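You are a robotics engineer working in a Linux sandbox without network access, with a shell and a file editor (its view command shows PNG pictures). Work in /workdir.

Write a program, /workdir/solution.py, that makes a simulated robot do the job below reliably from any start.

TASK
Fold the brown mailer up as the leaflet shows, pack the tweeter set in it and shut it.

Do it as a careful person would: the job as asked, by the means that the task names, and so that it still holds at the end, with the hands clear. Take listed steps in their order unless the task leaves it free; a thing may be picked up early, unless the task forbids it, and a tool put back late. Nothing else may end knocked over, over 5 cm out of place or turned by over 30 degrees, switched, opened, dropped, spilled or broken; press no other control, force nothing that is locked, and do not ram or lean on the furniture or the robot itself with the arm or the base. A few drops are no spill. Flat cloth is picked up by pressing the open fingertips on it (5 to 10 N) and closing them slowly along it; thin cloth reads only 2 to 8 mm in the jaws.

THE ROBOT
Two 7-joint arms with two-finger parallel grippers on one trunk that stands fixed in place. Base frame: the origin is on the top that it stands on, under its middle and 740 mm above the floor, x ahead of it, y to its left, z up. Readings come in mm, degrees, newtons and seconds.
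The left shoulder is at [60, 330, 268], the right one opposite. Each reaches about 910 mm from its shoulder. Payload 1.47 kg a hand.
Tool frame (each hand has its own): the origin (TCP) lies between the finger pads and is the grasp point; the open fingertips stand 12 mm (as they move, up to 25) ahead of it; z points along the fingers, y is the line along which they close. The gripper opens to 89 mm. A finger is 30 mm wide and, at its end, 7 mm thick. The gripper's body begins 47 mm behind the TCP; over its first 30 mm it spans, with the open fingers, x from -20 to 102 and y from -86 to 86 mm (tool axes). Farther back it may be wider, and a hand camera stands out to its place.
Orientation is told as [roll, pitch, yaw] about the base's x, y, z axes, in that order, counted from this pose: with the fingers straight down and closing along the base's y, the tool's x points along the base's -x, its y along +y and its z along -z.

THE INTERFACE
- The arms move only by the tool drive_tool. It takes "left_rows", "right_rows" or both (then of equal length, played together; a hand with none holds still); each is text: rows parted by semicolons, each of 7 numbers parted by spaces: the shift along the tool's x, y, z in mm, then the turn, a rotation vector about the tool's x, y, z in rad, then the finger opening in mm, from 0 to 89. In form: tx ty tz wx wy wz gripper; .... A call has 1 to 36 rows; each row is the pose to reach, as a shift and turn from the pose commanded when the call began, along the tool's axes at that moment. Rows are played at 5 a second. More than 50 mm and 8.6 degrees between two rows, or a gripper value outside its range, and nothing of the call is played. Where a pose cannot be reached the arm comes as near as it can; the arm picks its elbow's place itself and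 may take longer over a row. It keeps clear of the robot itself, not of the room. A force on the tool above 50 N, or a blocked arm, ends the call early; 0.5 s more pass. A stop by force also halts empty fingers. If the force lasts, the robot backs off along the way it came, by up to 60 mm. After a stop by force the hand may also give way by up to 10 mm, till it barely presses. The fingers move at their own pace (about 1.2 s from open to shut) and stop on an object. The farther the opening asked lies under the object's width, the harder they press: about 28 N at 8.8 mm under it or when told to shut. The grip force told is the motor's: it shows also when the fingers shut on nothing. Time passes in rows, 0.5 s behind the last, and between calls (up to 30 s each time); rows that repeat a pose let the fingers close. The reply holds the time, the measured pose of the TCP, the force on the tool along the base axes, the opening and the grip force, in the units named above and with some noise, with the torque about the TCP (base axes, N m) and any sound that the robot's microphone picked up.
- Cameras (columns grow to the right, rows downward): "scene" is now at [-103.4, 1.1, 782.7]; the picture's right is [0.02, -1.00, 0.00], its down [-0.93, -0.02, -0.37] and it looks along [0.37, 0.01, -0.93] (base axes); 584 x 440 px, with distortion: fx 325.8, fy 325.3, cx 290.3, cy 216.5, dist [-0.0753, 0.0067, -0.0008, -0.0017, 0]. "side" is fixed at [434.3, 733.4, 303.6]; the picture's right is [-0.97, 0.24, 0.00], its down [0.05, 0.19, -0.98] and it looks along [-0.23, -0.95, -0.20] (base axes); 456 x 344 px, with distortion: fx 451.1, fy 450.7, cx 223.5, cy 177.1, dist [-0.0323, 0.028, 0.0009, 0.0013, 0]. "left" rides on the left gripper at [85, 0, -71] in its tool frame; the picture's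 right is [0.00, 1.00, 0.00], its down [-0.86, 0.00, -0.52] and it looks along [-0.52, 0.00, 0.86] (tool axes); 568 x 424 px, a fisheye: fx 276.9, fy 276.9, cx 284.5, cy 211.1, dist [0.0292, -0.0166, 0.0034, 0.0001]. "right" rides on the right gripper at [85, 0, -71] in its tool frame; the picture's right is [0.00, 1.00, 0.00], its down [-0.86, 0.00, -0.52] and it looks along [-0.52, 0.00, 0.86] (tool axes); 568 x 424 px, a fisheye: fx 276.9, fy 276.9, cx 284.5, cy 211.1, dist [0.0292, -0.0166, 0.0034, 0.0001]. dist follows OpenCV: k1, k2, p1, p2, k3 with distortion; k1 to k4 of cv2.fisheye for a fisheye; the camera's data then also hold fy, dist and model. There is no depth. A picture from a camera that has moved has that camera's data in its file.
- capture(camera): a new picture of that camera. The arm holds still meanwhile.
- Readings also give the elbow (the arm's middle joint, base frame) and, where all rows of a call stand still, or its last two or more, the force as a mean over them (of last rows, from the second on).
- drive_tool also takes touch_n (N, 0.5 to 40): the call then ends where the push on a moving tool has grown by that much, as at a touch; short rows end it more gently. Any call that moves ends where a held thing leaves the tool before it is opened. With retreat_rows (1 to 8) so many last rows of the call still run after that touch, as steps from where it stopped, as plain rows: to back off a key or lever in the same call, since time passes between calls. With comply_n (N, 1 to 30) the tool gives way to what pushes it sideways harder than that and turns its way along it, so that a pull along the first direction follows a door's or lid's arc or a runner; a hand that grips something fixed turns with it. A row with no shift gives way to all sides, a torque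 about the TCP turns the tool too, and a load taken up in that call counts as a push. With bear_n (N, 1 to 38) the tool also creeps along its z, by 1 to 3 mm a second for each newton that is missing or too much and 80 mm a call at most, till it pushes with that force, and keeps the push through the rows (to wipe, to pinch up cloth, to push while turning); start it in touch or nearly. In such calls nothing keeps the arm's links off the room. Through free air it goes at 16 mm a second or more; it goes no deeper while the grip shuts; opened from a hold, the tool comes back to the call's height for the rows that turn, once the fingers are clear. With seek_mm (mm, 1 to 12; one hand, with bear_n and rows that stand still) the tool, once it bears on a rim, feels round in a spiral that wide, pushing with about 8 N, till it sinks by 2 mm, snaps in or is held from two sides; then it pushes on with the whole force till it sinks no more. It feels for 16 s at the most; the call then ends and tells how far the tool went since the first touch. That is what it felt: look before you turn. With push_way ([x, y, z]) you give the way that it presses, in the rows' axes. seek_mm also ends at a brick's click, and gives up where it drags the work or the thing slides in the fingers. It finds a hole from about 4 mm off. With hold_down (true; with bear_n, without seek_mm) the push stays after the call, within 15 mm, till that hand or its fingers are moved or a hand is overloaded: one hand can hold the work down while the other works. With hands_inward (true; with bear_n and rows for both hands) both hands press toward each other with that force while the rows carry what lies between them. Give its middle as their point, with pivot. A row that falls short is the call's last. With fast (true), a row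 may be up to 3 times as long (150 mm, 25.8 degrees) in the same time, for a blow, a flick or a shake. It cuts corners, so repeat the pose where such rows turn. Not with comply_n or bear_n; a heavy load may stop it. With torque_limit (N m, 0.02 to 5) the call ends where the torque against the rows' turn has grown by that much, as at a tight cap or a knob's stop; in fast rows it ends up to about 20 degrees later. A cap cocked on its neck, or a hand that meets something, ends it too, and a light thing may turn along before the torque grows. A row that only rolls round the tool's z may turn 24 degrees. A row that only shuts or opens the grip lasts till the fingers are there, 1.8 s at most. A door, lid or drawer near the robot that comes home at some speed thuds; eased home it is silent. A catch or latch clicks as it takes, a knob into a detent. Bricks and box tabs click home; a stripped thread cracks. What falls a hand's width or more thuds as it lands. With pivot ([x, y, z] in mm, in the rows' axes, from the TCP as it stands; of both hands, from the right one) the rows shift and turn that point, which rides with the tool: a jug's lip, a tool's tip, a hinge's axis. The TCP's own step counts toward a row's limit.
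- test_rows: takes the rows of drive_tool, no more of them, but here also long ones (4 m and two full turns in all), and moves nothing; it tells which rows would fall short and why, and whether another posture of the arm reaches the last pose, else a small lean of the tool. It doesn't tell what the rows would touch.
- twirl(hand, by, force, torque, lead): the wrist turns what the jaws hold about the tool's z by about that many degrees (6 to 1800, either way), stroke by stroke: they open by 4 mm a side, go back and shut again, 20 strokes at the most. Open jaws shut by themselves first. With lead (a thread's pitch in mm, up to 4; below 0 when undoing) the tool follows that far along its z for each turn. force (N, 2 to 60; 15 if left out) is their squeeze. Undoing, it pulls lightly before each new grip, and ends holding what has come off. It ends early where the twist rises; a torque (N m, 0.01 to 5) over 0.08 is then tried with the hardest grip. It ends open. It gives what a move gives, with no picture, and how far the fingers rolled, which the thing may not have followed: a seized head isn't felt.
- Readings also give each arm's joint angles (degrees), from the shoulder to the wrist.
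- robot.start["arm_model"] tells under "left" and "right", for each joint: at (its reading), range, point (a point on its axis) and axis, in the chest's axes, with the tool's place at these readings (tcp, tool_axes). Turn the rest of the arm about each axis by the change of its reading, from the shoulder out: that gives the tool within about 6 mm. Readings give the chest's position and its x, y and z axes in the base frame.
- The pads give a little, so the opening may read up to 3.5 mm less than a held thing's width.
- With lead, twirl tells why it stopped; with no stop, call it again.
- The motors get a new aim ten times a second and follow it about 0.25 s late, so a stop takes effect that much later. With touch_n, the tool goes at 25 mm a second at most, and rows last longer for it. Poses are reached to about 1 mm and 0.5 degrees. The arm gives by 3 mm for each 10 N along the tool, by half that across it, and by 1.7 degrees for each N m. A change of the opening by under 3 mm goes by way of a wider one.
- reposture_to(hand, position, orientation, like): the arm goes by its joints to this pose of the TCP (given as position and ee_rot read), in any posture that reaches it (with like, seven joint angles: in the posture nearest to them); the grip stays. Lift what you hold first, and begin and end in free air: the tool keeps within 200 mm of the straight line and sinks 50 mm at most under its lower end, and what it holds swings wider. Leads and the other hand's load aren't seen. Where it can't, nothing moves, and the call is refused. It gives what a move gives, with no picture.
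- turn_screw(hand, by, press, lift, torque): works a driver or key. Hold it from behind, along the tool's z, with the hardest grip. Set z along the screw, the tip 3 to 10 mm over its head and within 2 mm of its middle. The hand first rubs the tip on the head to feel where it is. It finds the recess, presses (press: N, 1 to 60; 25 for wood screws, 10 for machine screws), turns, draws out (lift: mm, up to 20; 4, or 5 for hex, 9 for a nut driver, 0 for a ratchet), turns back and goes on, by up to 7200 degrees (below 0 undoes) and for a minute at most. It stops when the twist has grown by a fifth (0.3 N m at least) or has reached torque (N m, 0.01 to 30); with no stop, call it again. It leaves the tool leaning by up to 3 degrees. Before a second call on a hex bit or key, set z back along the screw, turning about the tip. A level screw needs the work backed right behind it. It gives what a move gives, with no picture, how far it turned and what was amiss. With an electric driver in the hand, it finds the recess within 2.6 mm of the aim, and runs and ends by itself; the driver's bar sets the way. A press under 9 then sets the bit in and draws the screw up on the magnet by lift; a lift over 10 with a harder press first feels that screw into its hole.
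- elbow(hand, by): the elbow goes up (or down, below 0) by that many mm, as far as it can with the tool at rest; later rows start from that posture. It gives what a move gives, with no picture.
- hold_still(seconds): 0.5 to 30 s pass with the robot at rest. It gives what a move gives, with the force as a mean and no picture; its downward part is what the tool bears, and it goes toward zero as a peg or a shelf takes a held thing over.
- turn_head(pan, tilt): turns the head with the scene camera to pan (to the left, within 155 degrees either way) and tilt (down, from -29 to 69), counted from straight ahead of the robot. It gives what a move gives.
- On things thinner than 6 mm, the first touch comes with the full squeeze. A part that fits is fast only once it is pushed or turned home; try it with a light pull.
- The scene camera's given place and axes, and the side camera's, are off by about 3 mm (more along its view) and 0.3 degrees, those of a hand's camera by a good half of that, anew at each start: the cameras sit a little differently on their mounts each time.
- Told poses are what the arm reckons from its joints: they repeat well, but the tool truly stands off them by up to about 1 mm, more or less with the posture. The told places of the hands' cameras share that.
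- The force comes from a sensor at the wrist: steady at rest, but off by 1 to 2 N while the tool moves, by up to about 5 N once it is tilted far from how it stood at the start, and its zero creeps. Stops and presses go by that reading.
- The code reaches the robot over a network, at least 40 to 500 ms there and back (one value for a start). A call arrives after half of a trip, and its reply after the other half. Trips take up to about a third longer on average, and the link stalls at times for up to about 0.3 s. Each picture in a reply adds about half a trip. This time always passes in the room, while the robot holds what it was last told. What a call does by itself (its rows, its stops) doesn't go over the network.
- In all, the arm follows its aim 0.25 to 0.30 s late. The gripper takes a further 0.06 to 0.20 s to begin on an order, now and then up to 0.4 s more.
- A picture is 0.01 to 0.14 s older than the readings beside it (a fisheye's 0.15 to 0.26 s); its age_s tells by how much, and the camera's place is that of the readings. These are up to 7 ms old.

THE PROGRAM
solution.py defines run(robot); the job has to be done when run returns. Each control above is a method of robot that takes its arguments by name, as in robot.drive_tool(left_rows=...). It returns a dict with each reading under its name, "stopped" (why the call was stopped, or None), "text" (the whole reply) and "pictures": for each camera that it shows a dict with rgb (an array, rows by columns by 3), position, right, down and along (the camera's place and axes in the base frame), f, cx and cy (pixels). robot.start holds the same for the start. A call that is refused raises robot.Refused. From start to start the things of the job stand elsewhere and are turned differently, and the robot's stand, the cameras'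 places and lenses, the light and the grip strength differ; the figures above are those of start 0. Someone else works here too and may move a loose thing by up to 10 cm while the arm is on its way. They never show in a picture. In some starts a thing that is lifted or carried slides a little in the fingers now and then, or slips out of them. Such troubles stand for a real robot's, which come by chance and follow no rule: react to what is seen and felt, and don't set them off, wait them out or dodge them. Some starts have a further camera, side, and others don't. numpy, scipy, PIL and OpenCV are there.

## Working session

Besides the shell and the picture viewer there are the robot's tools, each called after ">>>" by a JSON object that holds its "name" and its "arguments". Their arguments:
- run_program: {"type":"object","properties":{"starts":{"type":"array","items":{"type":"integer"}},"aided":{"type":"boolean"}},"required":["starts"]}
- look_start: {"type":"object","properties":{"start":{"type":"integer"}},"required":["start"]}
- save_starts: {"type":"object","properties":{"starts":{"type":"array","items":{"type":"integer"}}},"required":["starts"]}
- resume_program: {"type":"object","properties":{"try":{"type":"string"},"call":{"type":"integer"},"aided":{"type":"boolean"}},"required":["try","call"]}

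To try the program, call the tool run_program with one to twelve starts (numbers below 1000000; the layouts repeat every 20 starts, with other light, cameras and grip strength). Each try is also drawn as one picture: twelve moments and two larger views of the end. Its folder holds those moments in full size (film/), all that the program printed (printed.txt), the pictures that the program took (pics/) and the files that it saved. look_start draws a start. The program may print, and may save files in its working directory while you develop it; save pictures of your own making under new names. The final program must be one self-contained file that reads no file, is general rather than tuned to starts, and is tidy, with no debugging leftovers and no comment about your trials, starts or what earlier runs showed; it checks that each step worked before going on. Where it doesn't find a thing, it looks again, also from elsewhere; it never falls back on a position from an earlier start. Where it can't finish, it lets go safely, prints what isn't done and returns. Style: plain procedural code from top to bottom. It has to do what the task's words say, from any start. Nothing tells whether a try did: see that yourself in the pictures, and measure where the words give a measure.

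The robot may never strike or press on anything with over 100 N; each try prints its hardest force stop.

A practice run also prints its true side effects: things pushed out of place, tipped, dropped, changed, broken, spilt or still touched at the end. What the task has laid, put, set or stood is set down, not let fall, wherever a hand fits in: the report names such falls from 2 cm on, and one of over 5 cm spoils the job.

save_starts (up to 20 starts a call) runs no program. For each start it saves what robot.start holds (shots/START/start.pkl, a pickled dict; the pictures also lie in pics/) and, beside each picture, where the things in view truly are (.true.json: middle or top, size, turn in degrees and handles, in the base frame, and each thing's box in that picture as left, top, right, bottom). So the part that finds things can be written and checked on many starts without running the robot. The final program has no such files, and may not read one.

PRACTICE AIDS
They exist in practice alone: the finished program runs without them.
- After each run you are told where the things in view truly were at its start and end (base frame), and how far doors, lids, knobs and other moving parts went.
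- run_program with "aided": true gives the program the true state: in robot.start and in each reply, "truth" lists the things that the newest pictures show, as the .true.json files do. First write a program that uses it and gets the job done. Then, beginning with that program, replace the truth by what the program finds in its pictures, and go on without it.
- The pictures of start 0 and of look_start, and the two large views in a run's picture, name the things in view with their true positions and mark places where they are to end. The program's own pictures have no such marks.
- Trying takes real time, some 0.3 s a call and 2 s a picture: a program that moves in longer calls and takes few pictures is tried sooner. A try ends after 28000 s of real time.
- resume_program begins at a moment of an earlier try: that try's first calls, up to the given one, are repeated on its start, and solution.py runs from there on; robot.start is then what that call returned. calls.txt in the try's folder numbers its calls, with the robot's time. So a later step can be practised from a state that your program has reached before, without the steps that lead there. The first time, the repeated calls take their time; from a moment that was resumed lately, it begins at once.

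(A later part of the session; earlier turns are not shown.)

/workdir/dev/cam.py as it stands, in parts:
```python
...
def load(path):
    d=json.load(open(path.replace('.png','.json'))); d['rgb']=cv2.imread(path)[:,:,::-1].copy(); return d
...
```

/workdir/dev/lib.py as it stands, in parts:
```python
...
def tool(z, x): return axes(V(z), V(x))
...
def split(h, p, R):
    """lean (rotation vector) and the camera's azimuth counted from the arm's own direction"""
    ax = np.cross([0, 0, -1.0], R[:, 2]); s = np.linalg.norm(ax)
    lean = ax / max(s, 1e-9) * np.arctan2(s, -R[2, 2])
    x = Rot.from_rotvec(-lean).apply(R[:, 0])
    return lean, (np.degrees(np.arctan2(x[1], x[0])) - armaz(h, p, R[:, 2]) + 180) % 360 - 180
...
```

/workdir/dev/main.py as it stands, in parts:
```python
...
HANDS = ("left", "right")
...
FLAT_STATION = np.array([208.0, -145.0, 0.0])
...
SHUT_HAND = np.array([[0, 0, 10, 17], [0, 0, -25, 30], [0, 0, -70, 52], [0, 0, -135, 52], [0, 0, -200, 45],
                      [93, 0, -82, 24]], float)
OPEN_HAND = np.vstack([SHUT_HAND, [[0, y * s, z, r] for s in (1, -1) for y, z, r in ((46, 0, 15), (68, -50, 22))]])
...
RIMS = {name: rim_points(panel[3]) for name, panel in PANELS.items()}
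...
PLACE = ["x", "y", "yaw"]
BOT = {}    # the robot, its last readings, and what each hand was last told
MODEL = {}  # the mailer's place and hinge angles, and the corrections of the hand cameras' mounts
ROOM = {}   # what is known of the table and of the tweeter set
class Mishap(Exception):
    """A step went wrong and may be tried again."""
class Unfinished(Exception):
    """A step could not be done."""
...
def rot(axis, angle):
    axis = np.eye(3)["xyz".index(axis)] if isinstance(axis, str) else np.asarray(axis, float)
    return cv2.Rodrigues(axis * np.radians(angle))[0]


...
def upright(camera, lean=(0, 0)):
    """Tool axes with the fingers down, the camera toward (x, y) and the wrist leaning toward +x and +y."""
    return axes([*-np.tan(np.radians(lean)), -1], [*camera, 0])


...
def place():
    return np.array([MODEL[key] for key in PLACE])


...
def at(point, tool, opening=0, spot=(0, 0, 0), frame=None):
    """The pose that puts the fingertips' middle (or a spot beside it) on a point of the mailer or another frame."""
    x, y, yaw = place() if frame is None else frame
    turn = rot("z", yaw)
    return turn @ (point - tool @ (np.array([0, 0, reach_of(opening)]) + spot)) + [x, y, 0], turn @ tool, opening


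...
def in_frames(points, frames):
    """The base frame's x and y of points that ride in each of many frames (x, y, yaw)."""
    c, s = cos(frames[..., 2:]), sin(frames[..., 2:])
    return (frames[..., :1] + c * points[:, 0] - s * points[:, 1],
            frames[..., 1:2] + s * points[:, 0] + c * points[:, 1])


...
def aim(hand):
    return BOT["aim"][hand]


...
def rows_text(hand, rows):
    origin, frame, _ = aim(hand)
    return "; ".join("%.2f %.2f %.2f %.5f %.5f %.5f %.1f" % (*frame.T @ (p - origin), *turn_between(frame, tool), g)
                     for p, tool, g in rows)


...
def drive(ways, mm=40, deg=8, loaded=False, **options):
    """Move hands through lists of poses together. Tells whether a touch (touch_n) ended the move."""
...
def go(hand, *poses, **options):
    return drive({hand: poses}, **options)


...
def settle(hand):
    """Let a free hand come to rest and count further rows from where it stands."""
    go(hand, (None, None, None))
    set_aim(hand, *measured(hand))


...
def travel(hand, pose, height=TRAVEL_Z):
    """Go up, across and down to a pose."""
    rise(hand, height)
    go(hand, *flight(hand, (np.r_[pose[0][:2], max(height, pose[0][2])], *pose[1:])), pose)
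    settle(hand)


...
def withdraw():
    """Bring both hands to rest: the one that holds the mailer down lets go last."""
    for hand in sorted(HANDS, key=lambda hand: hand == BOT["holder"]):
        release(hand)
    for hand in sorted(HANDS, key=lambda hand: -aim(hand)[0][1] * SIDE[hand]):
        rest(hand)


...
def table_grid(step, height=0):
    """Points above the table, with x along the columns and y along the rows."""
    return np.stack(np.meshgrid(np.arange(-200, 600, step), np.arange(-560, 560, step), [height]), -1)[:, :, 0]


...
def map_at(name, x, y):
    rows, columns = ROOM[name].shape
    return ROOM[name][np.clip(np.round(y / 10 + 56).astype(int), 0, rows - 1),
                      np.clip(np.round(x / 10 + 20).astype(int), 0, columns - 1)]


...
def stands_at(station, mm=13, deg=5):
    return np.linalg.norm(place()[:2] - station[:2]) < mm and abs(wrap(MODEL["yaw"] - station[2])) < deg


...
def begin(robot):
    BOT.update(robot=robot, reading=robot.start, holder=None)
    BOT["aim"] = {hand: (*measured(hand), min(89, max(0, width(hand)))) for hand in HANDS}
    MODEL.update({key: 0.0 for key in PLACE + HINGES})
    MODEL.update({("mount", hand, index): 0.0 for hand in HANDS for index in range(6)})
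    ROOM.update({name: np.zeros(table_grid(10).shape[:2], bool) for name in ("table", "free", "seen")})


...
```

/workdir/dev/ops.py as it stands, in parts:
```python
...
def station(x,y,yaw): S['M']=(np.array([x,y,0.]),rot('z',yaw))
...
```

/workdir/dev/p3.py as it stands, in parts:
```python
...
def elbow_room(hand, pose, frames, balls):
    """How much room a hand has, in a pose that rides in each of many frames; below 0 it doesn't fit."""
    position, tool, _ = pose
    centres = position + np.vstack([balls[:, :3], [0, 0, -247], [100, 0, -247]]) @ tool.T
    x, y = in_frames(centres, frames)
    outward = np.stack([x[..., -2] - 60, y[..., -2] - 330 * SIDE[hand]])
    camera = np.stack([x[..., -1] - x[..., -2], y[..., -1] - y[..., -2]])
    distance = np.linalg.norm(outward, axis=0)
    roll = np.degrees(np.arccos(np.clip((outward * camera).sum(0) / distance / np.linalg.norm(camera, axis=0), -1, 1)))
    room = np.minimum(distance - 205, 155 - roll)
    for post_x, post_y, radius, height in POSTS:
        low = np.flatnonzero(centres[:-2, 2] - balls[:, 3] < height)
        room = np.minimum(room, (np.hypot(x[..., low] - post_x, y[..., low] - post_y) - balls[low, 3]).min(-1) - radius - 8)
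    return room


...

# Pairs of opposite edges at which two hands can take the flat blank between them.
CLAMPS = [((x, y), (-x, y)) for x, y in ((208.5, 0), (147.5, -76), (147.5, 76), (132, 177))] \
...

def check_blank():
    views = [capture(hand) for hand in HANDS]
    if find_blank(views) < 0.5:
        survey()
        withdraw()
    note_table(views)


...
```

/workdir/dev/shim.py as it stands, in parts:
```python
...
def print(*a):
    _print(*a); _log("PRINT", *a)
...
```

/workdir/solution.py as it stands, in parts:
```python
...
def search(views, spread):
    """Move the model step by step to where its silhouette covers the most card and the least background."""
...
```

```bash
cd /workdir && cat dev/t6.py && python3 - <<'E'
s=open('dev/p3.py').read()
a=s.index('# Pairs of opposite edges'); b=s.index('def check_blank')
new='''# Inside corners of the blank's outline, as (point, the way out of it, the turns that a finger can take in it).
# A finger in each of two opposite corners cages the blank without squeezing it.
SEATS = {(name, s): (np.array([x * s, y]), np.array([dx * s, dy]), turns) for s in (1, -1) for name, x, y, dx, dy, turns in (
    ("front", 151.3, -59.8, 0.707, -0.707, (0, 30, -30)), ("back", 151.3, 59.8, 0.707, 0.707, (0, 30, -30)),
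    ("notch", 100, 110, 0.937, 0.35, (0,)), ("flap", 85.3, 218.8, 0.834, 0.552, (0, 30, -30)))}
CAGES = [(SEATS[a, s], SEATS[b, -s]) for s in (1, -1) for a, b in (
    ("front", "back"), ("back", "front"), ("notch", "notch"), ("notch", "front"), ("front", "notch"),
    ("flap", "front"), ("front", "flap"), ("flap", "notch"), ("notch", "flap"))]


def seat_pose(seat, stance, gap, height, frame):
    """The pose with the shut fingers' narrow side gap away from a seat."""
    point, out, _ = seat
    camera, lean, turn = stance
    way = rot("z", turn)[:2, :2] @ -out
    return at(np.array([*(point + out * gap), height]), upright(way * camera, way * lean), 0, (15 * camera, 0, 0), frame)


def best_cage(starts, ends, banned):
    """For each straight move of the blank, the comfort of its best cage, and that cage's (seat, stance) for each hand."""
    frames = starts[:, None] + (ends - starts)[:, None] * np.linspace(0, 1, 7)[:, None]
    comfort, cages = np.full(len(frames), -np.inf), [None] * len(frames)
    for seats in CAGES:
        x, y = in_frames(np.array([point + 20 * out for point, out, _ in seats]), frames)
        apart = (y[..., 0] - y[..., 1] > 60).all(1)
        free = ~map_at("taken", x, y).any((1, 2)) & ~((np.diff(x, axis=1) < -2) & (x[:, :-1] > ROOM["far edge"])).any((1, 2))
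        holds, eases, balls = [], [], []
        for hand, seat in zip(HANDS, seats):
            stances = list(itertools.product((1, -1), (4, 15, 27), seat[2]))
            poses = [seat_pose(seat, stance, 4, 1, (0, 0, 0)) for stance in stances]
            room = np.array([elbow_room(hand, pose, frames, SHUT_HAND).min(1) for pose in poses])
            holds.append([(seat, stance) for stance in stances])
            eases.append(np.where(room > 0, np.minimum(room, 20), -np.inf) - [[a / 4 + abs(b) / 10] for _, a, b in stances])
            balls.append(np.array([position + SHUT_HAND[:, :3] @ tool.T for position, tool, _ in poses]))
        gaps = np.linalg.norm(balls[0][:, None, :, None] - balls[1][None, :, None], axis=-1) - SHUT_HAND[:, 3:] - SHUT_HAND[:, 3]
        score = np.where((gaps.min((2, 3)) > 45)[..., None] & apart & free, eases[0][:, None] + eases[1], -np.inf)
        for index in np.flatnonzero(score.max((0, 1)) > comfort):
            left, right = np.unravel_index(score[..., index].argmax(), score.shape[:2])
            if not any(seats[0] is a and seats[1] is b for (a, _), (b, _) in banned):
                comfort[index], cages[index] = score[left, right, index], (holds[0][left], holds[1][right])
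    outline = np.vstack([points[::4] for points, _ in RIMS.values()])
    swept = map_at("taken", *in_frames(outline, frames)).sum(2)
    return comfort - 4 * np.maximum(0, swept.max(1) - swept[:, 0]), cages


def plan_cage(banned):
    """The next move of the blank toward its station, straight there or by way of a stop: (cage, end)."""
    start = place()
    way = FLAT_STATION - start
    stops = np.array([start + way * [u, u, v] + [dx, dy, 0] for u in (1, 0.6, 0.2) for v in (1, 0.8, 0.6, 0.45, 0.3, 0)
                      for dx in (0, 45, -45, -100) for dy in (0, 55, -55, 110)])
    middle, _ = in_frames(np.array([[0, 55]]), stops)
    stops = stops[middle[:, 0] < max(ROOM["far edge"] - 70, FLAT_STATION[0] + 1)]
    first, cages = best_cage(np.array([start] * len(stops)), stops, banned)
    second, _ = best_cage(stops, np.array([FLAT_STATION] * len(stops)), ())
    left = np.linalg.norm((stops - FLAT_STATION) * [1, 1, 4], axis=1)
    merit = first + np.where(left < 1, 60, np.maximum(second - left / 20, -100 - left / 2))
    if not np.isfinite(merit.max()):
        raise Unfinished("no two corners of the blank are within reach")
    return cages[merit.argmax()], stops[merit.argmax()]


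def within_reach(ways):
    text = BOT["robot"].test_rows(**{hand + "_rows": rows_text(hand, way) for hand, way in ways.items()})["text"]
    return "short by" not in text


def slide_blank():
    """Cage the flat blank between two fingers, one of each hand, and slide it toward its station."""
    banned = []
    while True:
        cage, end = plan_cage(banned)
        start, heights = place(), dict.fromkeys(HANDS, 0.0)

        def poses(*steps):
            return {hand: [seat_pose(*hold, gap, heights[hand] + height, start + (end - start) * share)
                           for gap, height, share in steps] for hand, hold in zip(HANDS, cage)}

        for hand, (pose,) in poses((16, 60, 0)).items():
            travel(hand, pose, 190)
        if within_reach(poses((16, 1, 0), *[(0, 1, share) for share in np.linspace(0, 1, 8)])):
            break
        banned.append(cage)
        withdraw()
    for hand, (above, below) in poses((16, 7, 0), (16, -1.5, 0)).items():
        go(hand, above)
        settle(hand)
        heights[hand] = aim(hand)[0][2] - below[0][2] - 1.5 if go(hand, below, mm=1.5, touch_n=2) else 0
        if heights[hand] > 2:
            raise Mishap("a finger came down on the blank")
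    lift = 1.2
    drive(poses((16, lift, 0), (0, lift, 0)), mm=3)
    count = int(np.linalg.norm((end - start) * [1, 1, 3]) / 45) + 1
    for share in np.arange(count) / count:
        way = poses(*[(0, lift, share + part / count) for part in (0.33, 0.67, 1)])
        while drive(way, mm=5, touch_n=9):
            lift += 0.4
            way = poses((0, lift, share + 1 / count))
            if lift > 2.5:
                raise Mishap("the fingers caught on the table")
    drive(poses((6, lift + 3, 1), (10, 60, 1)), mm=20)
    MODEL.update(zip(PLACE, end))


'''
s=s[:a]+new+s[b:]
s=s.replace("distance - 205","distance - 212")
open('dev/p3.py','w').write(s)
E
```

```text
import sys,pickle,json,time; sys.path.insert(0,'dev')
import main as m, numpy as np
np.set_printoptions(suppress=True,precision=1,linewidth=200)
for s in range(20):
    st=pickle.load(open('shots/%d/start.pkl'%s,'rb'))
    class R: start=st
    m.begin(R)
    T={t['name']:t for t in json.load(open('shots/%d/pics/000_scene.true.json'%s))['things']}['brown mailer']
    V=[m.read_view(st['pictures'][h],h,m.measured(m.OTHER[h])) for h in m.HANDS]
    t0=time.time(); q=m.find_blank(V); t1=time.time()
    o='%d q%.2f %s'%(s,q,m.place()-[*T['centre'][:2],T['yaw']])
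    for v in V:
        c=v['vote']>.5; o+=' card %.3f teal %.3f'%(np.median(v['brown'][c]) if c.any() else 0,np.median(v['brown'][v['table']>0]))
    m.MODEL.update(x=T['centre'][0],y=T['centre'][1],yaw=T['yaw']); m.ROOM['taken']=np.zeros_like(m.ROOM['free'])
    if s in(15,16):
        g=m.table_grid(10); m.ROOM['taken']=((g[...,0]>355)&(g[...,1]>-65))|(np.hypot(g[...,0]-435,g[...,1]+270)<55)
    print(o,'%.1fs'%(t1-t0))
    for i in range(5):
        if m.stands_at(m.FLAT_STATION): break
        t0=time.time(); c,e=m.plan_clamp([]); print('     ',[(a,st) for a,n,st in c],e,'%.1fs'%(time.time()-t0)); m.MODEL.update(zip(m.PLACE,e))
```

```bash
cd /workdir && cat > dev/t6.py <<'E'
import sys,pickle,json,time; sys.path.insert(0,'dev')
import main as m, numpy as np
np.set_printoptions(suppress=True,precision=0,linewidth=200)
EDGE={19:280,**{k:330 for k in (1,2,3,10,12,13)},15:600,16:600}
for s in range(20):
    st=pickle.load(open('shots/%d/start.pkl'%s,'rb'))
    class R: start=st
    m.begin(R)
    T={t['name']:t for t in json.load(open('shots/%d/pics/000_scene.true.json'%s))['things']}['brown mailer']
    m.MODEL.update(x=T['centre'][0],y=T['centre'][1],yaw=T['yaw']); m.ROOM['taken']=np.zeros_like(m.ROOM['free']); m.ROOM['far edge']=EDGE.get(s,375)
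    if s in(15,16):
        g=m.table_grid(10); m.ROOM['taken']=((g[...,0]>355)&(g[...,1]>-65))|(np.hypot(g[...,0]-435,g[...,1]+270)<55)
    o='%d %s'%(s,m.place()); t0=time.time()
    for i in range(5):
        if m.stands_at(m.FLAT_STATION): break
        try: c,e=m.plan_cage([])
        except m.Unfinished: o+=' FAIL'; break
        o+=' | '+' '.join('%s%d%s'%(*[k for k,v in m.SEATS.items() if v is a][0],str(st).replace(' ','')) for a,st in c)+' %s'%e; m.MODEL.update(zip(m.PLACE,e))
    print(o,'%.1fs'%(time.time()-t0))
E
sed -i 's/_wrap("plan_clamp".*/_wrap("plan_cage", lambda r, a, kw, b, dt: _log("cage", [([k for k, v in SEATS.items() if v is e][0], s) for e, s in r[0]], "to", r[1], "%.1fs" % dt))/' dev/shim.py; dev/mk && python3 dev/t6.py
```

```text
0 [ 227. -166.  115.] | notch1(1,27,0) front-1(1,27,-30) [253. -90.   0.] | flap-1(1,15,0) notch1(-1,4,0) [ 208. -145.    0.] 2.0s
1 [ 199. -104.  103.] | front1(-1,4,0) back-1(1,27,0) [253. -35.  41.] | back1(1,4,0) front-1(1,27,30) [ 208. -145.    0.] 2.0s
2 [ 188. -150.  104.] | notch1(1,27,0) front-1(1,27,-30) [ 253. -145.   42.] | flap1(1,4,30) notch-1(1,27,0) [ 208. -145.    0.] 2.0s
3 [140. -47. 106.] | front1(-1,4,0) back-1(1,27,0) [253. -35.  42.] | back1(1,4,0) front-1(1,27,30) [ 208. -145.    0.] 2.0s
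4 [ 279. -168.   80.] | back1(1,4,0) front-1(1,27,-30) [253. -90.   0.] | flap-1(1,15,0) notch1(-1,4,0) [ 208. -145.    0.] 2.0s
5 [ 239. -241.   71.] FAIL 1.0s
6 [ 216. -187.   79.] FAIL 1.0s
7 [ 246. -151.   79.] | back1(1,4,0) front-1(1,27,-30) [253. -90.   0.] | flap-1(1,15,0) notch1(-1,4,0) [ 208. -145.    0.] 2.0s
8 [182. -96.  61.] | back1(1,4,0) front-1(1,27,-30) [253. -90.   0.] | flap-1(1,15,0) notch1(-1,4,0) [ 208. -145.    0.] 1.9s
9 [ 218. -128.  109.] | front1(-1,4,0) back-1(1,27,0) [253. -35.  44.] | back1(1,4,0) front-1(1,27,30) [ 208. -145.    0.] 2.0s
10 [ 244. -150.   95.] | front1(-1,4,0) back-1(1,27,0) [267. -37.  38.] | back1(1,4,0) front-1(1,27,30) [ 208. -145.    0.] 1.9s
11 [ 211. -103.   53.] | flap1(1,4,30) notch-1(-1,15,0) [ 253. -200.    0.] | flap-1(1,15,0) notch1(-1,4,0) [ 208. -145.    0.] 2.0s
12 [ 186. -151.   68.] | front1(1,4,0) notch-1(1,27,0) [ 244. -147.   48.] | flap1(1,4,30) notch-1(1,27,0) [ 208. -145.    0.] 1.9s
13 [ 176. -135.   76.] | front1(1,4,0) notch-1(1,27,0) [ 253. -145.   53.] | flap1(-1,4,-30) notch-1(1,27,0) [ 208. -145.    0.] 2.0s
14 [258. -87.  60.] | flap1(1,4,30) notch-1(1,27,0) [ 208. -145.    0.] 1.0s
15 [ 35. 170. -91.] | flap-1(1,15,30) notch1(1,27,0) [ 208. -145.    0.] 1.1s
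16 [ 87. 169. -88.] | flap-1(1,4,0) notch1(1,4,0) [ 60. -74. -62.] | flap-1(1,4,-30) notch1(-1,4,0) [ 208. -145.    0.] 2.2s
17 [239. -21.  84.] | back1(1,4,0) front-1(1,27,0) [ 188. -101.    0.] | flap-1(1,15,0) front1(1,4,0) [ 208. -145.    0.] 2.1s
18 [ 239. -101.  127.] | front1(1,4,0) back-1(1,27,0) [220. -17.  51.] | back1(1,4,0) front-1(1,27,30) [ 208. -145.    0.] 2.1s
19 [147. -83. 100.] | front1(1,4,0) notch-1(1,27,0) [253. -90.  55.] | flap1(1,4,30) notch-1(1,27,0) [ 208. -145.    0.] 1.8s
```

```bash
cd /workdir && python3 - <<'E'
s=open('dev/p3.py').read()
a=s.index('# Inside corners'); b=s.index('def best_cage')
s=s[:a]+'''# Corners of the blank's outline, as (point, the way out, the turns that the hand can take there, its opening).
# Shut fingers sit in an inside corner, open ones astride an outside corner; two opposite seats cage the blank.
SEATS = {(name, s): (np.array([x * s, y]), np.array([dx * s, dy]), turns, opening)
         for s in (1, -1) for name, x, y, dx, dy, turns, opening in (
             ("ear", 126.5, -93, 0.511, -0.859, (0,), 49.5),
             ("front", 151.3, -59.8, 0.707, -0.707, (0, 30, -30), 0),
             ("back", 151.3, 59.8, 0.707, 0.707, (0, 30, -30), 0),
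             ("notch", 100, 110, 0.937, 0.35, (0,), 0),
             ("flap", 85.3, 218.8, 0.834, 0.552, (0, 30, -30), 0))}
CAGES = [((a, s), (b, -s)) for s in (1, -1) for pair in (
    *itertools.product(("ear", "front"), ("back", "notch", "flap")), ("notch", "flap")) for a, b in (pair, pair[::-1])]


def seat_pose(seat, stance, gap, height, frame):
    """The pose with the fingers' narrow side gap away from a seat."""
    point, out, _, opening = SEATS[seat]
    camera, lean, turn = stance
    way = rot("z", turn)[:2, :2] @ -out
    return at(np.array([*(point + out * gap), height]), upright(way * camera, way * lean), opening,
              (15 * camera, 0, 0), frame)


'''+s[b:]
s=s.replace('''    for seats in CAGES:
        x, y = in_frames(np.array([point + 20 * out for point, out, _ in seats]), frames)''','''    for seats in CAGES:
        x, y = in_frames(np.array([SEATS[seat][0] + 20 * SEATS[seat][1] for seat in seats]), frames)''')
s=s.replace('''        holds, eases, balls = [], [], []
''','''        if seats in banned or not (apart & free).any():
            continue
        holds, eases, balls = [], [], []
''')
s=s.replace("(4, 15, 27), seat[2]))","(4, 15, 27), SEATS[seat][2]))")
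s=s.replace("elbow_room(hand, pose, frames, SHUT_HAND)","elbow_room(hand, pose, frames, OPEN_HAND if pose[2] else SHUT_HAND)")
s=s.replace('''            if not any(seats[0] is a and seats[1] is b for (a, _), (b, _) in banned):
                comfort[index], cages''','''            comfort[index], cages''')
s=s.replace("banned.append(cage)","banned.append(tuple(seat for seat, _ in cage))")
s=s.replace("distance - 212","distance - 215")
open('dev/p3.py','w').write(s)
s=open('dev/t6.py').read()
s=s.replace("*[k for k,v in m.SEATS.items() if v is a][0]","*a"); open('dev/t6.py','w').write(s)
s=open('dev/shim.py').read()
s=s.replace("[([k for k, v in SEATS.items() if v is e][0], s) for e, s in r[0]]","r[0]"); open('dev/shim.py','w').write(s)
E
dev/mk && python3 dev/t6.py
```

```text
0 [ 227. -166.  115.] | notch1(1,27,0) front-1(1,27,-30) [253. -90.   0.] | flap-1(1,15,0) notch1(-1,4,0) [ 208. -145.    0.] 1.6s
1 [ 199. -104.  103.] | ear1(-1,4,0) back-1(1,27,0) [253. -35.  41.] | back1(1,4,0) front-1(1,27,30) [ 208. -145.    0.] 1.5s
2 [ 188. -150.  104.] | notch1(1,27,0) front-1(1,27,-30) [ 253. -145.   42.] | flap1(1,4,30) notch-1(1,27,0) [ 208. -145.    0.] 1.4s
3 [140. -47. 106.] | ear1(-1,4,0) back-1(1,27,0) [253. -35.  42.] | back1(1,4,0) front-1(1,27,30) [ 208. -145.    0.] 1.5s
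4 [ 279. -168.   80.] | back1(1,4,0) front-1(1,27,-30) [253. -90.   0.] | flap-1(1,15,0) notch1(-1,4,0) [ 208. -145.    0.] 1.5s
5 [ 239. -241.   71.] | back1(1,4,0) ear-1(-1,4,0) [265. -73.  71.] | back1(1,4,0) front-1(1,27,0) [208. -90.   0.] | flap-1(1,15,0) ear1(1,4,0) [ 208. -145.    0.] 2.3s
6 [ 216. -187.   79.] | back1(1,4,0) ear-1(1,4,0) [253. -35.  55.] | back1(1,4,0) front-1(1,27,30) [ 208. -145.    0.] 1.5s
7 [ 246. -151.   79.] | back1(1,4,0) front-1(1,27,-30) [253. -90.   0.] | flap-1(1,15,0) notch1(-1,4,0) [ 208. -145.    0.] 1.5s
8 [182. -96.  61.] | back1(1,4,0) front-1(1,27,-30) [253. -90.   0.] | flap-1(1,15,0) notch1(-1,4,0) [ 208. -145.    0.] 1.5s
9 [ 218. -128.  109.] | ear1(-1,4,0) back-1(1,27,0) [257. -28.  44.] | back1(1,4,0) front-1(1,27,30) [ 208. -145.    0.] 1.5s
10 [ 244. -150.   95.] | front1(-1,4,0) back-1(1,27,0) [267. -37.  38.] | back1(1,4,0) front-1(1,27,30) [ 208. -145.    0.] 1.4s
11 [ 211. -103.   53.] | flap1(1,4,30) notch-1(-1,15,0) [ 253. -200.    0.] | flap-1(1,15,0) notch1(-1,4,0) [ 208. -145.    0.] 1.5s
12 [ 186. -151.   68.] | ear1(1,4,0) flap-1(-1,27,0) [ 199. -147.   68.] | front1(1,4,0) notch-1(1,27,0) [ 246. -147.   48.] | flap1(1,4,30) notch-1(1,27,0) [ 208. -145.    0.] 2.2s
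13 [ 176. -135.   76.] | ear1(1,4,0) notch-1(1,27,0) [ 253. -145.   53.] | flap1(-1,4,-30) notch-1(1,27,0) [ 208. -145.    0.] 1.5s
14 [258. -87.  60.] | flap1(1,4,30) notch-1(1,27,0) [ 208. -145.    0.] 0.8s
15 [ 35. 170. -91.] | flap-1(1,15,30) notch1(1,27,0) [ 208. -145.    0.] 0.9s
16 [ 87. 169. -88.] | flap-1(1,4,0) notch1(1,4,0) [ 60. -74. -62.] | flap-1(1,4,-30) notch1(-1,4,0) [ 208. -145.    0.] 1.7s
17 [239. -21.  84.] | back1(1,4,0) front-1(1,27,0) [ 188. -101.    0.] | flap-1(1,15,0) ear1(1,4,0) [ 208. -145.    0.] 1.7s
18 [ 239. -101.  127.] | ear1(-1,4,0) back-1(1,15,0) [278.   0.  51.] | back1(1,4,0) front-1(1,27,30) [ 208. -145.    0.] 1.5s
19 [147. -83. 100.] | ear1(-1,4,0) notch-1(1,27,0) [253. -90.  55.] | flap1(1,4,30) notch-1(1,27,0) [ 208. -145.    0.] 1.3s
```

```bash
cd /workdir && for r in 036 037 038 039 040 041 042 043 044 045 046 047 048 049 050 051; do echo "== $r $(grep -c . runs/${r}_start7/calls.txt) $(head -1 runs/${r}_start7/calls.txt | cut -c1-60)"; awk '/^def run/{f=1} f' runs/${r}_start7/solution.py | grep -v "^def run\|begin(robot)\|try:\|except\|traceback" | cut -c1-260 | head -8; done; ls runs/052_start3/pics
```

```text
== 036 174 1 4.3 s reposture_to
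    lower_back()
    go('left',S['cmd']['left'][0]+[40,0,30])
    go('right',S['cmd']['right'][0]+[0,0,120])
    repose('right',[380,-400,280],vert(0))
    fly('left',np.array([260,-190,290.]),vert(0),40)
    carry('left',25,1,[(280,-130,0),(290,-60,-30),(280,0,-60),(230,50,-90)])
    go('left',S['cmd']['left'][0]+[0,0,120])
    go_home()
== 037 175 1 4.3 s reposture_to
    press_back(160,True)
    go('right',S['cmd']['right'][0]+[0,0,120])
    go_home()
    rep('end')
== 038 135 1 4.3 s reposture_to
    drive({'left':[lid_pose(154,105,0,r=161)]}); rep('top',['left'])
    for i in range(2):
        for k in range(3): wait(10); rep('dwell',['left'])
        lower_back(); wait(5); rep('rest',['left'])
        if i: break
        true_frame()
        break
== 039 135 1 4.3 s reposture_to
    pose=lid_pose
    drive({'left':[pose(a,np.interp(a,[82,148],[82,105]),0,r=162) for a in np.arange(148,99,-6)]}); rep('back',['left'])
    drive({'left':[pose(100,88,70)]}); rep('open',['left']); drive({'left':[pose(100,88,70,d=90)]}); sync('left'); rep('off')
    wait(10); rep('rest',['left'])
== 040 249 1 4.3 s reposture_to
    base_hold('left',1,28)
    ear('right',1,1,152,-18); true_frame()
    ear('right',1,-1,150,-38); true_frame()
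    right_walls('right',1); true_frame()
    chain_lift('right',1)
    roll('right',1)
== 041 256 1 4.3 s reposture_to
    for q in ((78,103,30,4),(75,103,22,0),(79,103,24,0),(83,102,27,0),(87,101,30,0),(90,101,32,0),(92,99,33,0),(93,97,33,0),(93,97,26,0),(95,95,26,0),(95,95,16,0)):
        r=drive({h:[straddle(s,*q)]*2},mm=5); rep('roll %s g=%.1f gf=%.1f'%(q,r[h+'_grip_width'],r[h+'_gripper_force']),[h])
        x=[l for l in r['text'].split('\n') if 'sound' in l or 'click' in l]
        if x: print(x, [k for k in r if 'sound' in k])
        if force(h)[2]>30: break
    snap('right'); snap('left')
    drive({h:[(None,None,40)]}); rep('opened',[h])
    go(h,S['cmd'][h][0]+[0,0,90]); rep('off',[h])
== 042 346 1 4.3 s reposture_to
    go('right',S['cmd']['right'][0]+[0,0,1])
    unhold('left',250); go('left',S['cmd']['left'][0]+[30,120,0])
    slide_to('right',[(230,-50,-90)]); let_go('right')
    base_hold('right',-1,28)
    ear('left',-1,1,156,-18); true_frame()
    ear('left',-1,-1,150,-38); true_frame()
    right_walls('left',-1); true_frame()
    chain_lift('left',-1)
== 043 341 1 4.3 s reposture_to
    base_hold('right',-1,28)
    ear('left',-1,1,156,-18); rep('h',['right']); true_frame()
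    ear('left',-1,-1,150,-38); true_frame()
    right_walls('left',-1); rep('h',['right']); true_frame()
    chain_lift('left',-1); rep('h',['right'])
    roll('left',-1); let_go('left',30,220)
    unhold('right',250); rep('end')
== 044 343 1 4.3 s reposture_to
    h='left'; s=-1
    for Q in (((76,104,22,0),),((72,106,10,0),),((78,106,13,0),),((84,106,16,0),),((88,106,19,0),),((92,106,22,0),),((96,106,25,0),),((95,100,26,0),),((93,97,20,0),)):
        r=drive({h:[straddle(s,*q) for q in Q+Q[-1:]]},mm=5); rep('roll %s g=%.1f gf=%.1f'%(Q[-1],r[h+'_grip_width'],r[h+'_gripper_force']),[h])
        if heard(r) or force(h)[2]>30: break
    let_go('left',30,220)
    unhold('right',250); rep('end')
== 045 422 1 4.3 s reposture_to
    go('left',S['cmd']['left'][0]+[30,100,0]); sync('right'); true_frame()
    grip_front('right',45); true_frame()
    wing('left',-1)
    let_go('right',36,230); go('right',S['cmd']['right'][0]+[60,-130,0]); true_frame()
    grip_front('left',-45); true_frame()
    wing('right',1); true_frame()
    fold_tuck('right',1)
    go('right',S['cmd']['right'][0]+[0,-200,30])
== 046 367 1 4.3 s reposture_to
    P=wing_path(-1); h='left'
    for i,Q in enumerate(P[1:8]):
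        drive({h:[Q]},mm=4); rep('wing g=%.0f'%S['last'][h+'_grip_width'],[h])
        if i in (1,2,3,5): snap('left')
== 047 426 1 4.3 s reposture_to
    bear('right',8)
    wing('left',-1)
    let_go('right',36,230); go('right',S['cmd']['right'][0]+[60,-130,0]); true_frame()
    grip_front('left',-45); true_frame()
    wing('right',1); true_frame()
    fold_tuck('right',1,115)
    go('right',S['cmd']['right'][0]+[0,-200,30])
    let_go('left',36,230)
== 048 460 1 4.3 s reposture_to
    go('left',S['cmd']['left'][0]+[50,220,0],g=0)
    lower_lid('right',1); go('right',S['cmd']['right'][0]+[0,-150,30]); true_frame()
    tuck('left','right',-1)
== 049 439 1 4.3 s reposture_to
    go('left',S['cmd']['left'][0]+[50,220,0],g=0)
    lower_lid('right',1); go('right',S['cmd']['right'][0]+[0,-150,30]); true_frame()
    if S['truth']['brown mailer lid']['now']>10: tuck('left','right',-1)
== 050 450 1 4.3 s reposture_to
    go('left',S['cmd']['left'][0]+[80,220,0],g=0)
    shut('left','right',-1)
== 051 451 1 4.3 s reposture_to
    go('left',S['cmd']['left'][0]+[80,220,0],g=0)
    shut('left','right',-1)
000_left.json
000_left.png
000_right.json
000_right.png
000_scene.json
000_scene.png
000_side.json
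000_side.png
005_left.json
005_left.png
006_right.json
006_right.png
015_left.json
015_left.png
016_right.json
016_right.png
025_left.json
025_left.png
045_left.json
045_left.png
046_right.json
046_right.png
047_left.json
047_left.png
048_right.json
048_right.png
081_left.json
081_left.png
082_right.json
082_right.png
```

```bash
cd /workdir && awk '/^def run/{f=1} f' runs/047_start7/solution.py | cut -c1-200 | head -20; cut -c1-330 runs/047_start7/log.txt | sed 's/M=.*tilt[0-9.]* //' | awk '{print}' | python3 -c "
import sys,re
last={}
for l in sys.stdin:
    parts=l.rstrip().split('|'); o=parts[0]
    if len(parts)>1:
        for k,v in re.findall(r'(\w+)=(-?[\d.]+)',parts[1]):
            if abs(float(v)-last.get(k,0))>1.5: o+=' %s=%.0f'%(k,float(v)); last[k]=float(v)
    print(re.sub(r' +',' ',o)[:170])
" | head -50; cut -c1-400 runs/051_start7/log.txt | python3 -c "
import sys,re
last={}
for l in sys.stdin:
    parts=l.rstrip().split('|'); o=parts[0]
    if len(parts)>1:
        for k,v in re.findall(r'(\w+)=(-?[\d.]+)',parts[1]):
            if abs(float(v)-last.get(k,0))>1.5: o+=' %s=%.0f'%(k,float(v)); last[k]=float(v)
    print(re.sub(r' +',' ',o)[:190])
"
```

```text
def run(robot):
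    begin(robot); true_frame(); S['grip']['right']=0; S['grip']['left']=0
    bear('right',8)
    wing('left',-1)
    let_go('right',36,230); go('right',S['cmd']['right'][0]+[60,-130,0]); true_frame()
    grip_front('left',-45); true_frame()
    wing('right',1); true_frame()
    fold_tuck('right',1,115)
    go('right',S['cmd']['right'][0]+[0,-200,30])
    let_go('left',36,230)
    pack('left')
@639.6 bear R tip=[ 43.3 -55.7 29.1] F=[ 3.1 -1.2 6.5] FW=89 BW=87 lfe=90 lo=90 lt=80 li=99 ro=90 rt=81 ri=98 LID=2 TF=2
@654.4 at wing L tip=[-130.6 79.2 97.5] F=[-0.1 -0.2 -0.3] 
@656.2 wing g=0 L tip=[-132.9 51.7 97.7] F=[-1. 2.1 -0.7] LID=8 lw=11
@657.6 wing g=0 L tip=[-124.2 34.3 99.5] F=[-3.5 2. -1.3] FW=92 BW=92 lw=28
@659.4 wing g=0 L tip=[-97.9 33.1 106.4] F=[-3.4 0.7 -0.2] LID=2 lw=88
@661.6 wing g=48 L tip=[-97.6 57.6 107.9] F=[-2. -0.7 -1. ] LID=-1
@663.0 wing g=28 L tip=[-76.5 56.7 107.4] F=[-2. -0.5 -0.6] lw=139
@664.4 wing g=10 L tip=[-70.3 57.7 107.4] F=[-2. -0.7 -0.2] lw=164
@669.9 dwell L tip=[-70.3 57.7 107.2] F=[-1.3 -0.8 -0.3] FW=90
@672.7 wing left L tip=[-158.2 58.1 111.8] F=[ 0.1 0.4 -0.3] LID=1 lw=97
@679.0 off R tip=[ 45.5 -57.6 254.8] F=[ 0.9 -0.2 -1.6] 
@688.5 FW pinched 2.9 L tip=[-44.2 -56.7 29.6] F=[-0.4 0.5 -0.4] 
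@690.3 bear L tip=[-43.2 -56.1 29.5] F=[-2.4 -2.1 10. ] 
@695.9 at wing R tip=[131.4 78.4 97.2] F=[ 0.8 -0.5 -1.7] 
@697.7 wing g=0 R tip=[133.1 51.7 97.2] F=[ 1.9 1.1 -1.7] LID=5 rw=8
@699.6 wing g=0 R tip=[124.7 35.1 99.7] F=[ 3.3 2.4 -1.9] LID=10 rw=22
@701.4 wing g=0 R tip=[ 98.9 34. 106.7] F=[ 4.2 -0.1 -3.2] LID=2 rw=77
@703.6 wing g=48 R tip=[ 98.4 57.6 106.9] F=[ 3.9 -0.3 -2.3] rw=81
@705.0 wing g=29 R tip=[ 77. 55.6 107. ] F=[ 3.6 -1.1 -1.5] LID=-1 rw=137
@706.2 wing g=10 R tip=[ 71.4 56.5 107.2] F=[ 3.2 -1.6 -1.5] LID=-3 rw=160
@711.7 dwell R tip=[ 71.6 57. 107.3] F=[ 2.6 -1.5 -1.6] 
@714.5 wing left R tip=[159.1 57.9 113.1] F=[ 0.7 -0.5 -1.7] LID=1 rw=94
@728.1 TF pinched 3.3 R tip=[ 44.7 57.6 190.2] F=[-0.2 -1.4 -1.6] LID=-2 TF=0
@729.9 tuck (-30, 32) R tip=[ 44.6 112.9 177.3] F=[ 0.7 -1.6 2.5] BW=83 LID=-21 TF=28
@731.7 tuck (-60, 80) R tip=[ 44. 146.4 137.5] F=[2.9 2.5 3.8] LID=-51 TF=78
@733.7 tuck (-60, 115) R tip=[ 44.3 134.4 126.4] F=[3. 2.9 3.7] TF=114
@740.3 dwell R tip=[ 44.4 134.1 126.1] F=[2. 1.9 2.9] 
@742.7 back R tip=[ 44.8 90.2 175.6] F=[1.8 1.6 0.9] LID=-17 TF=59
@746.2 off R tip=[ 44.8 54.6 225.1] F=[ 0.9 -0.3 -1.5] LID=-22
@752.2 off L tip=[-46.3 -56. 254.9] F=[-0. 0.7 -0.3] 
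grip 56.8
weight [ 0.1 0.2 -1.9]
@771.5 over L tip=[-0.5 -5.4 30.2] F=[-0.3 0.9 -2.2] 
@773.5 down L tip=[-0.7 -5.4 21.1] F=[ 0.1 0.7 -2.2] 
@778.9 packed L tip=[ 0.4 -40.3 251. ] F=[-0.2 1. -0.4] 
{'name': 'tweeter set', 'centre': [226.0, -54.0, 22.0], 'size': [135.0, 57.0, 38.0], 'yaw': -95.0, 'tilt': 0, 'foot_top_z': [3.0, 41.0]}
@785.5 over R tip=[ 4.8 97.3 211.1] F=[ 0.8 -0.3 -1.3] FW=90 BW=83 rbe=90 lo=90 lt=81 li=98 ro=90 rt=81 ri=98 LID=-22 lw=96 rw=94 TF=59
@787.9 lower (-38, 102) R tip=[ 5.2 95.4 163.5] F=[ 1.1 -0.5 1.1] LID=-33 TF=100
@790.3 lower (-8, 102) R tip=[ 5.2 37.9 164.2] F=[ 2.4 -0. 1.4] LID=-4
@791.9 lower (8, 102) R tip=[ 5.4 6.4 156. ] F=[-0.2 -0.8 1.1] LID=13
@800.1 tuck (20, 103) L tip=[ -3.8 51.8 116.1] F=[-0.2 0.7 -0.6] R tip=[ 4.8 -15.6 143.6] F=[ 0.7 -0.5 1.9] LID=27
@802.7 tuck (36, 106) L tip=[-4. 44.8 92.6] F=[-0.3 1. 0.1] R tip=[ 4.8 -39.3 119.5] F=[ 0.5 -2. 2. ] LID=41 TF=103
@805.1 tuck (52, 114) L tip=[-3.8 44.5 76.3] F=[0.8 1.9 1.9] R tip=[ 4.8 -51.5 90.9] F=[-0.2 -2.7 0.8] LID=56 TF=109
@806.9 tuck (64, 118) L tip=[-3.4 41. 71.4] F=[1.2 3.2 3.6] R tip=[ 5.6 -56.1 71.9] F=[ 0.1 -3.5 -1. ] BW=85 LID=67
@808.3 tuck (72, 118) L tip=[-3.7 39. 67.7] F=[0.1 3.2 6.1] R tip=[ 5.3 -58.2 59.6] F=[ 0.9 -3.5 -1.2] LID=73
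@809.3 in L tip=[-3.5 37.9 65.4] F=[-1. 3.4 10.4] R tip=[ 5.4 -58.8 58.7] F=[ 0.6 -4.4 -1. ] LID=78
@812.5 B off L tip=[-3.7 36.1 62.6] F=[0.2 2. 4.2] R tip=[154.2 -72. 170.1] F=[ 0.9 -0.5 -1.6] LID=82 TF=94
@813.5 home L tip=[-3.9 35.2 59. ] F=[1.1 0.9 4.1] LID=87 TF=91
@814.7 home L tip=[-4. 34.8 55. ] F=[-0.7 0.3 5. ] LID=93 TF=86
@816.0 home L tip=[-3.7 35. 53.6] F=[-3.6 -2.8 12.6] LID=96 TF=83
@826.6 dwell L tip=[-3.1 35.5 53.6] F=[-2.6 -1.7 12.1] 
@829.2 off L tip=[-4.2 35.3 79. ] F=[-0. 0.4 -0.5] 
@845.9 later L tip=[ -5. 35. 179.1] F=[-0.1 0.7 -0.2] 
```

```bash
cd /workdir && cat > dev/lg2 <<'E'
#!/usr/bin/env python3
import sys,re
last={}
for l in open('/workdir/runs/%s/log.txt'%sys.argv[1]):
    parts=l.rstrip().split('|'); o=parts[0]
    if len(parts)>1:
        m=re.search(r'M=\[([-\d.]+), ([-\d.]+), [-\d.]+\] ([-\d.]+)',parts[1])
        if m and m.groups()!=last.get('m'): o+=' M=%.0f,%.0f,%.0f'%tuple(map(float,m.groups())); last['m']=m.groups()
        for k,v in re.findall(r'(\w+)=(-?[\d.]+)',parts[1]):
            if abs(float(v)-last.get(k,0))>1.5: o+=' %s=%.0f'%(k,float(v)); last[k]=float(v)
    print(re.sub(r' +',' ',o).replace('tip=','')[:170])
E
chmod +x dev/lg2; for r in 033 034 035 036 037; do echo == $r;  awk '/^def run/{f=1} f' runs/${r}_start7/solution.py | grep -v "^def run" | cut -c1-160 | head -7; done; dev/lg2 035_start7 | tail -22; echo; dev/lg2 036_start7 | head -40
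```

```text
== 033
    begin(robot); true_frame(); h='right'; s=1
    S['grip'][h]=0
    drive({h:[straddle(s,69,69,66,0),straddle(s,75,85,68,5),straddle(s,82,104,68,10)]},mm=5); rep('open',[h])
    for q in ((83,104,60,10),(83,103,54,10),(83,102,50,10),(83,102,46,10),(83,102,42,8),(83,102,36,6),(83,102,28,4),(84,102,20,2),(87,102,14,0),(91,101,14,0),(9
        r=drive({h:[straddle(s,*q)]*2},mm=5); rep('roll %s g=%.1f gf=%.1f'%(q,r[h+'_grip_width'],r[h+'_gripper_force']),[h])
        x=[l for l in r['text'].split('\n') if 'sound' in l or 'click' in l]
        if x: print(x, [k for k in r if 'sound' in k])
== 034
    begin(robot); true_frame(); h='right'; s=1
    S['grip'][h]=0
    drive({h:[straddle(s,69,69+g,60,g/3) for g in range(5,51,5)]}); rep('open',[h])
    for q in ((75,116,60,16),(82,112,59,16),(86,108,57,16),(86,108,53,16),(86,108,49,16),(86,107,45,14),(86,106,41,12),(86,105,36,9),(85,104,28,5),(85,102,20,2)
        r=drive({h:[straddle(s,*q)]*2},mm=5); rep('roll %s g=%.1f gf=%.1f'%(q,r[h+'_grip_width'],r[h+'_gripper_force']),[h])
        x=[l for l in r['text'].split('\n') if 'sound' in l or 'click' in l]
        if x: print(x, [k for k in r if 'sound' in k])
== 035
    begin(robot); true_frame()
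    go_home()
    park('left',(230,330),22,-180)
    go_home()
    fold_front()
    raise_flap()
    raise_back()
== 036
    begin(robot); station(220,-143,1); S['grip']['left']=0
    lower_back()
    go('left',S['cmd']['left'][0]+[40,0,30])
    go('right',S['cmd']['right'][0]+[0,0,120])
    repose('right',[380,-400,280],vert(0))
    fly('left',np.array([260,-190,290.]),vert(0),40)
    carry('left',25,1,[(280,-130,0),(290,-60,-30),(280,0,-60),(230,50,-90)])
== 037
    begin(robot); S['grip']['right']=70
    press_back(160,True)
    go('right',S['cmd']['right'][0]+[0,0,120])
    go_home()
    rep('end')
 off R [ 42. -102. 129.] F=[ 0.1 -0.2 -0.7] 
 hold L [ -1.2 284.5 130.2] F=[-0.2 0.4 -0.1] R [ 10.4 150.5 3.6] F=[-3.8 -8.5 32.1] M=218,-142,1
 push 17.2 L [ 9.6 281.2 1.2] F=[ 5.3 17.5 3.7] 
 first L [ 8. 275.3 22.4] F=[ 1.9 15.4 1.5] M=218,-142,2 TF=26
 low L [ 10. 286.7 0.9] F=[-0.1 0.3 0.1] TF=7
 push 7.7 L [ 9.4 280.5 0.9] F=[1.3 8. 1.6] 
 early L [ 9.5 268.9 27.1] F=[ 0.4 16.6 7.7] TF=43
 top L [ 9.7 217.3 31.7] F=[0.1 4.3 1.6] TF=120
 back L [ 9.7 265.3 23.6] F=[ 0.1 0.3 -0.1] TF=61
 off L [ 10. 275.8 114.3] F=[-0.2 0.4 0. ] 
 hold L [ 14.9 276.5 114.2] F=[-0.1 0.1 -0.3] R [ 78.5 -14.4 4.7] F=[-4.6 -0.7 24.5] M=218,-143,2
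 pinched L [ 0.1 227.2 19.2] F=[-0.6 1.4 -0.3] M=219,-143,2 TF=68
3.3
 arc 30 L [ -0.4 203. 100.1] F=[ 1. -2.1 -4.1] M=219,-142,2 BW=24 LID=9 TF=40
 arc 60 L [ 0.4 143.1 161.4] F=[ 0.4 -1.3 -6.6] M=219,-142,1 BW=54 TF=14
 arc 90 L [ -0.1 61.3 183.6] F=[ 0.2 1.9 -6.6] M=219,-143,2 BW=84 LID=7 TF=-13
 arc 105 L [ -0.3 18.8 177. ] F=[ 0. 3.4 -5.1] BW=100 rw=-4 TF=-26
(104.3, 'body')
 holder off L [ 0. 18.5 179.9] F=[-0.7 0.6 2.3] M=220,-159,1 BW=95 TF=-22
 arc 130 L [ 0. -48.8 147.8] F=[0. 0. 2.8] M=220,-146,2 BW=123 TF=-37
 arc 150 L [ -0. -88. 103.6] F=[-0.4 1. 2.5] M=220,-144,2 BW=138 rbe=-3 LID=16 TF=-49
 !! off right [-0.7 -0.3 47.9] ['right hand out of reach, approached as far as the arm can: row 8 (row 8: the arm would meet the other arm; short by 15.0 mm and 0.0 degre

 back L [ 0.3 81.3 179.4] F=[-0.1 0.2 0. ] M=221,-151,0 FW=88 BW=77 rfe=-36 LID=4
 off L [ 0.1 90.8 249.6] F=[-0.2 0.3 -0.2] R [167.5 -71.5 116.9] F=[ 0.2 -0.4 -0.7] M=222,-151,0 BW=68 TF=2
repose right [-12.3 -29.6 -0.1 135.9 -0. 73.7 -12.3] [-11.7 -29.7 -0.7 135.9 -0.3 73.6 -12.3] [-0.4 -0.8 0.4] None
 FW pinched 2.9 L [ 25.3 -58.9 27.5] F=[ 0.2 0.3 -0.7] FW=85 lfe=-36
 carried L [ 25.5 -60.1 29.1] F=[-0.6 0. -0.2] M=228,48,-90 BW=65
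 off L [ 26.1 -67.2 159.1] F=[-0.5 -0.1 -0.5] R [450.5 149.8 256.1] F=[ 0.3 -0. -0.7] M=229,48,-90
repose right [ 22.5 -44.3 0.1 148.3 0.1 76. 22.6] [ 23. -44.4 -0.1 148.3 -0.2 76. 22.9] [-0.4 0.4 0.1] None
repose left [ 22.5 -44.3 0.1 148.3 0.1 76. 22.6] [ 22.1 -44.3 0.4 148.3 0.3 76. 22.5] [0.2 0. 0. ] None
 end L [-180. 70.3 235.6] F=[-0.2 0. -0.4] R [279.9 70.1 236. ] F=[ 0.3 0.2 -0.7] 
 hold L [-182.1 71.2 235.7] F=[-0.2 -0.2 -0.3] R [169.4 1.3 4.6] F=[ 1.4 -4.2 24.1] 
 spiral (95, 125) L [ 46.1 52.2 122.4] F=[-0.3 0. -0.4] BW=61 TF=65
 spiral (114, 78) L [44.9 37.2 68.4] F=[-0.3 -0.2 -0.6] 
 !! off left [12.8 -3.3 14.7] []
 spiral (135, 47) L [48.9 53.2 48.3] F=[-5.4 13.8 21.2] BW=50 LID=11 TF=89
 spiral (152, 42) L [46.8 37.8 24.4] F=[-2.2 2.8 7.3] LID=79 TF=70
 spiral (160, 41) L [47.8 39.2 21.9] F=[-3.8 4.3 12.9] 
 dwell L [47.7 39. 21.8] F=[-3.6 4.1 12.9] 
 dwell L [47.8 38.9 21.8] F=[-3.8 4.2 13.2] 
 dwell L [47.8 38.9 21.8] F=[-3.4 3.8 13.1] M=229,47,-90
 back L [ 45.6 73.7 139.6] F=[-0.1 0. -0.7] M=229,48,-90 BW=23 LID=44 TF=65
 off L [ 45.7 134.5 256.9] F=[-0.3 -0.1 -0.7] BW=21 LID=39 TF=62
 stopped: stopped in row 3 (right hand): the held thing left the tool; the commanded pose is now the
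repose right [ 22.5 -44.3 0.1 148.3 0.1 76. 22.6] [ 23.5 -44.4 -0.8 148.3 -0.4 76.1 23.1] [-0.1 -0.3 0. ] None
repose left [ 22.5 -44.3 0.1 148.3 0.1 76. 22.6] [ 21.7 -44.3 0.6 148.3 0.5 75.9 22.2] [ 0.2 0. -0.3] None
 end L [-182. 71.2 235.4] F=[-0.1 0.2 -0.4] R [278.1 70.8 235.6] F=[ 0.3 0.2 -0.5] M=229,47,-90
```

```bash
cd /workdir && ls runs/011_start16/pics runs/011_start16/*.png runs/002_start3/pics runs/003_start4/pics 2>/dev/null | head -60 | tr '\n' ' '; python3 - <<'E'
import cv2,numpy as np
a=cv2.imread('/workdir/shots/19/pics/000_scene.png'); b=cv2.imread('/workdir/shots/15/pics/000_scene.png'); c=cv2.imread('/workdir/shots/16/pics/000_side.png')
A=cv2.resize(a[0:170,220:480],None,fx=3.5,fy=3.5,interpolation=cv2.INTER_CUBIC); B=cv2.resize(b[70:240,310:510],None,fx=3.5,fy=3.5,interpolation=cv2.INTER_CUBIC)
cv2.imwrite('/workdir/v.png',np.clip(np.hstack([A,B])*1.4,0,255).astype(np.uint8))
E
```

```text
runs/011_start16/film.png  runs/002_start3/pics: 000_left.json 000_left.png 000_right.json 000_right.png 000_scene.json 000_scene.png 000_side.json 000_side.png  runs/003_start4/pics: 000_left.json 000_left.png 000_right.json 000_right.png 000_scene.json 000_scene.png 000_side.json 000_side.png 003_right.json 003_right.png 005_right.json 005_right.png 007_right.json 007_right.png 010_right.json 010_right.png 012_right.json 012_right.png  runs/011_start16/pics: 000_left.json 000_left.png 000_right.json 000_right.png 000_scene.json 000_scene.png 000_side.json 000_side.png 062_left.json 062_left.png 064_left.json 064_left.png 
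```

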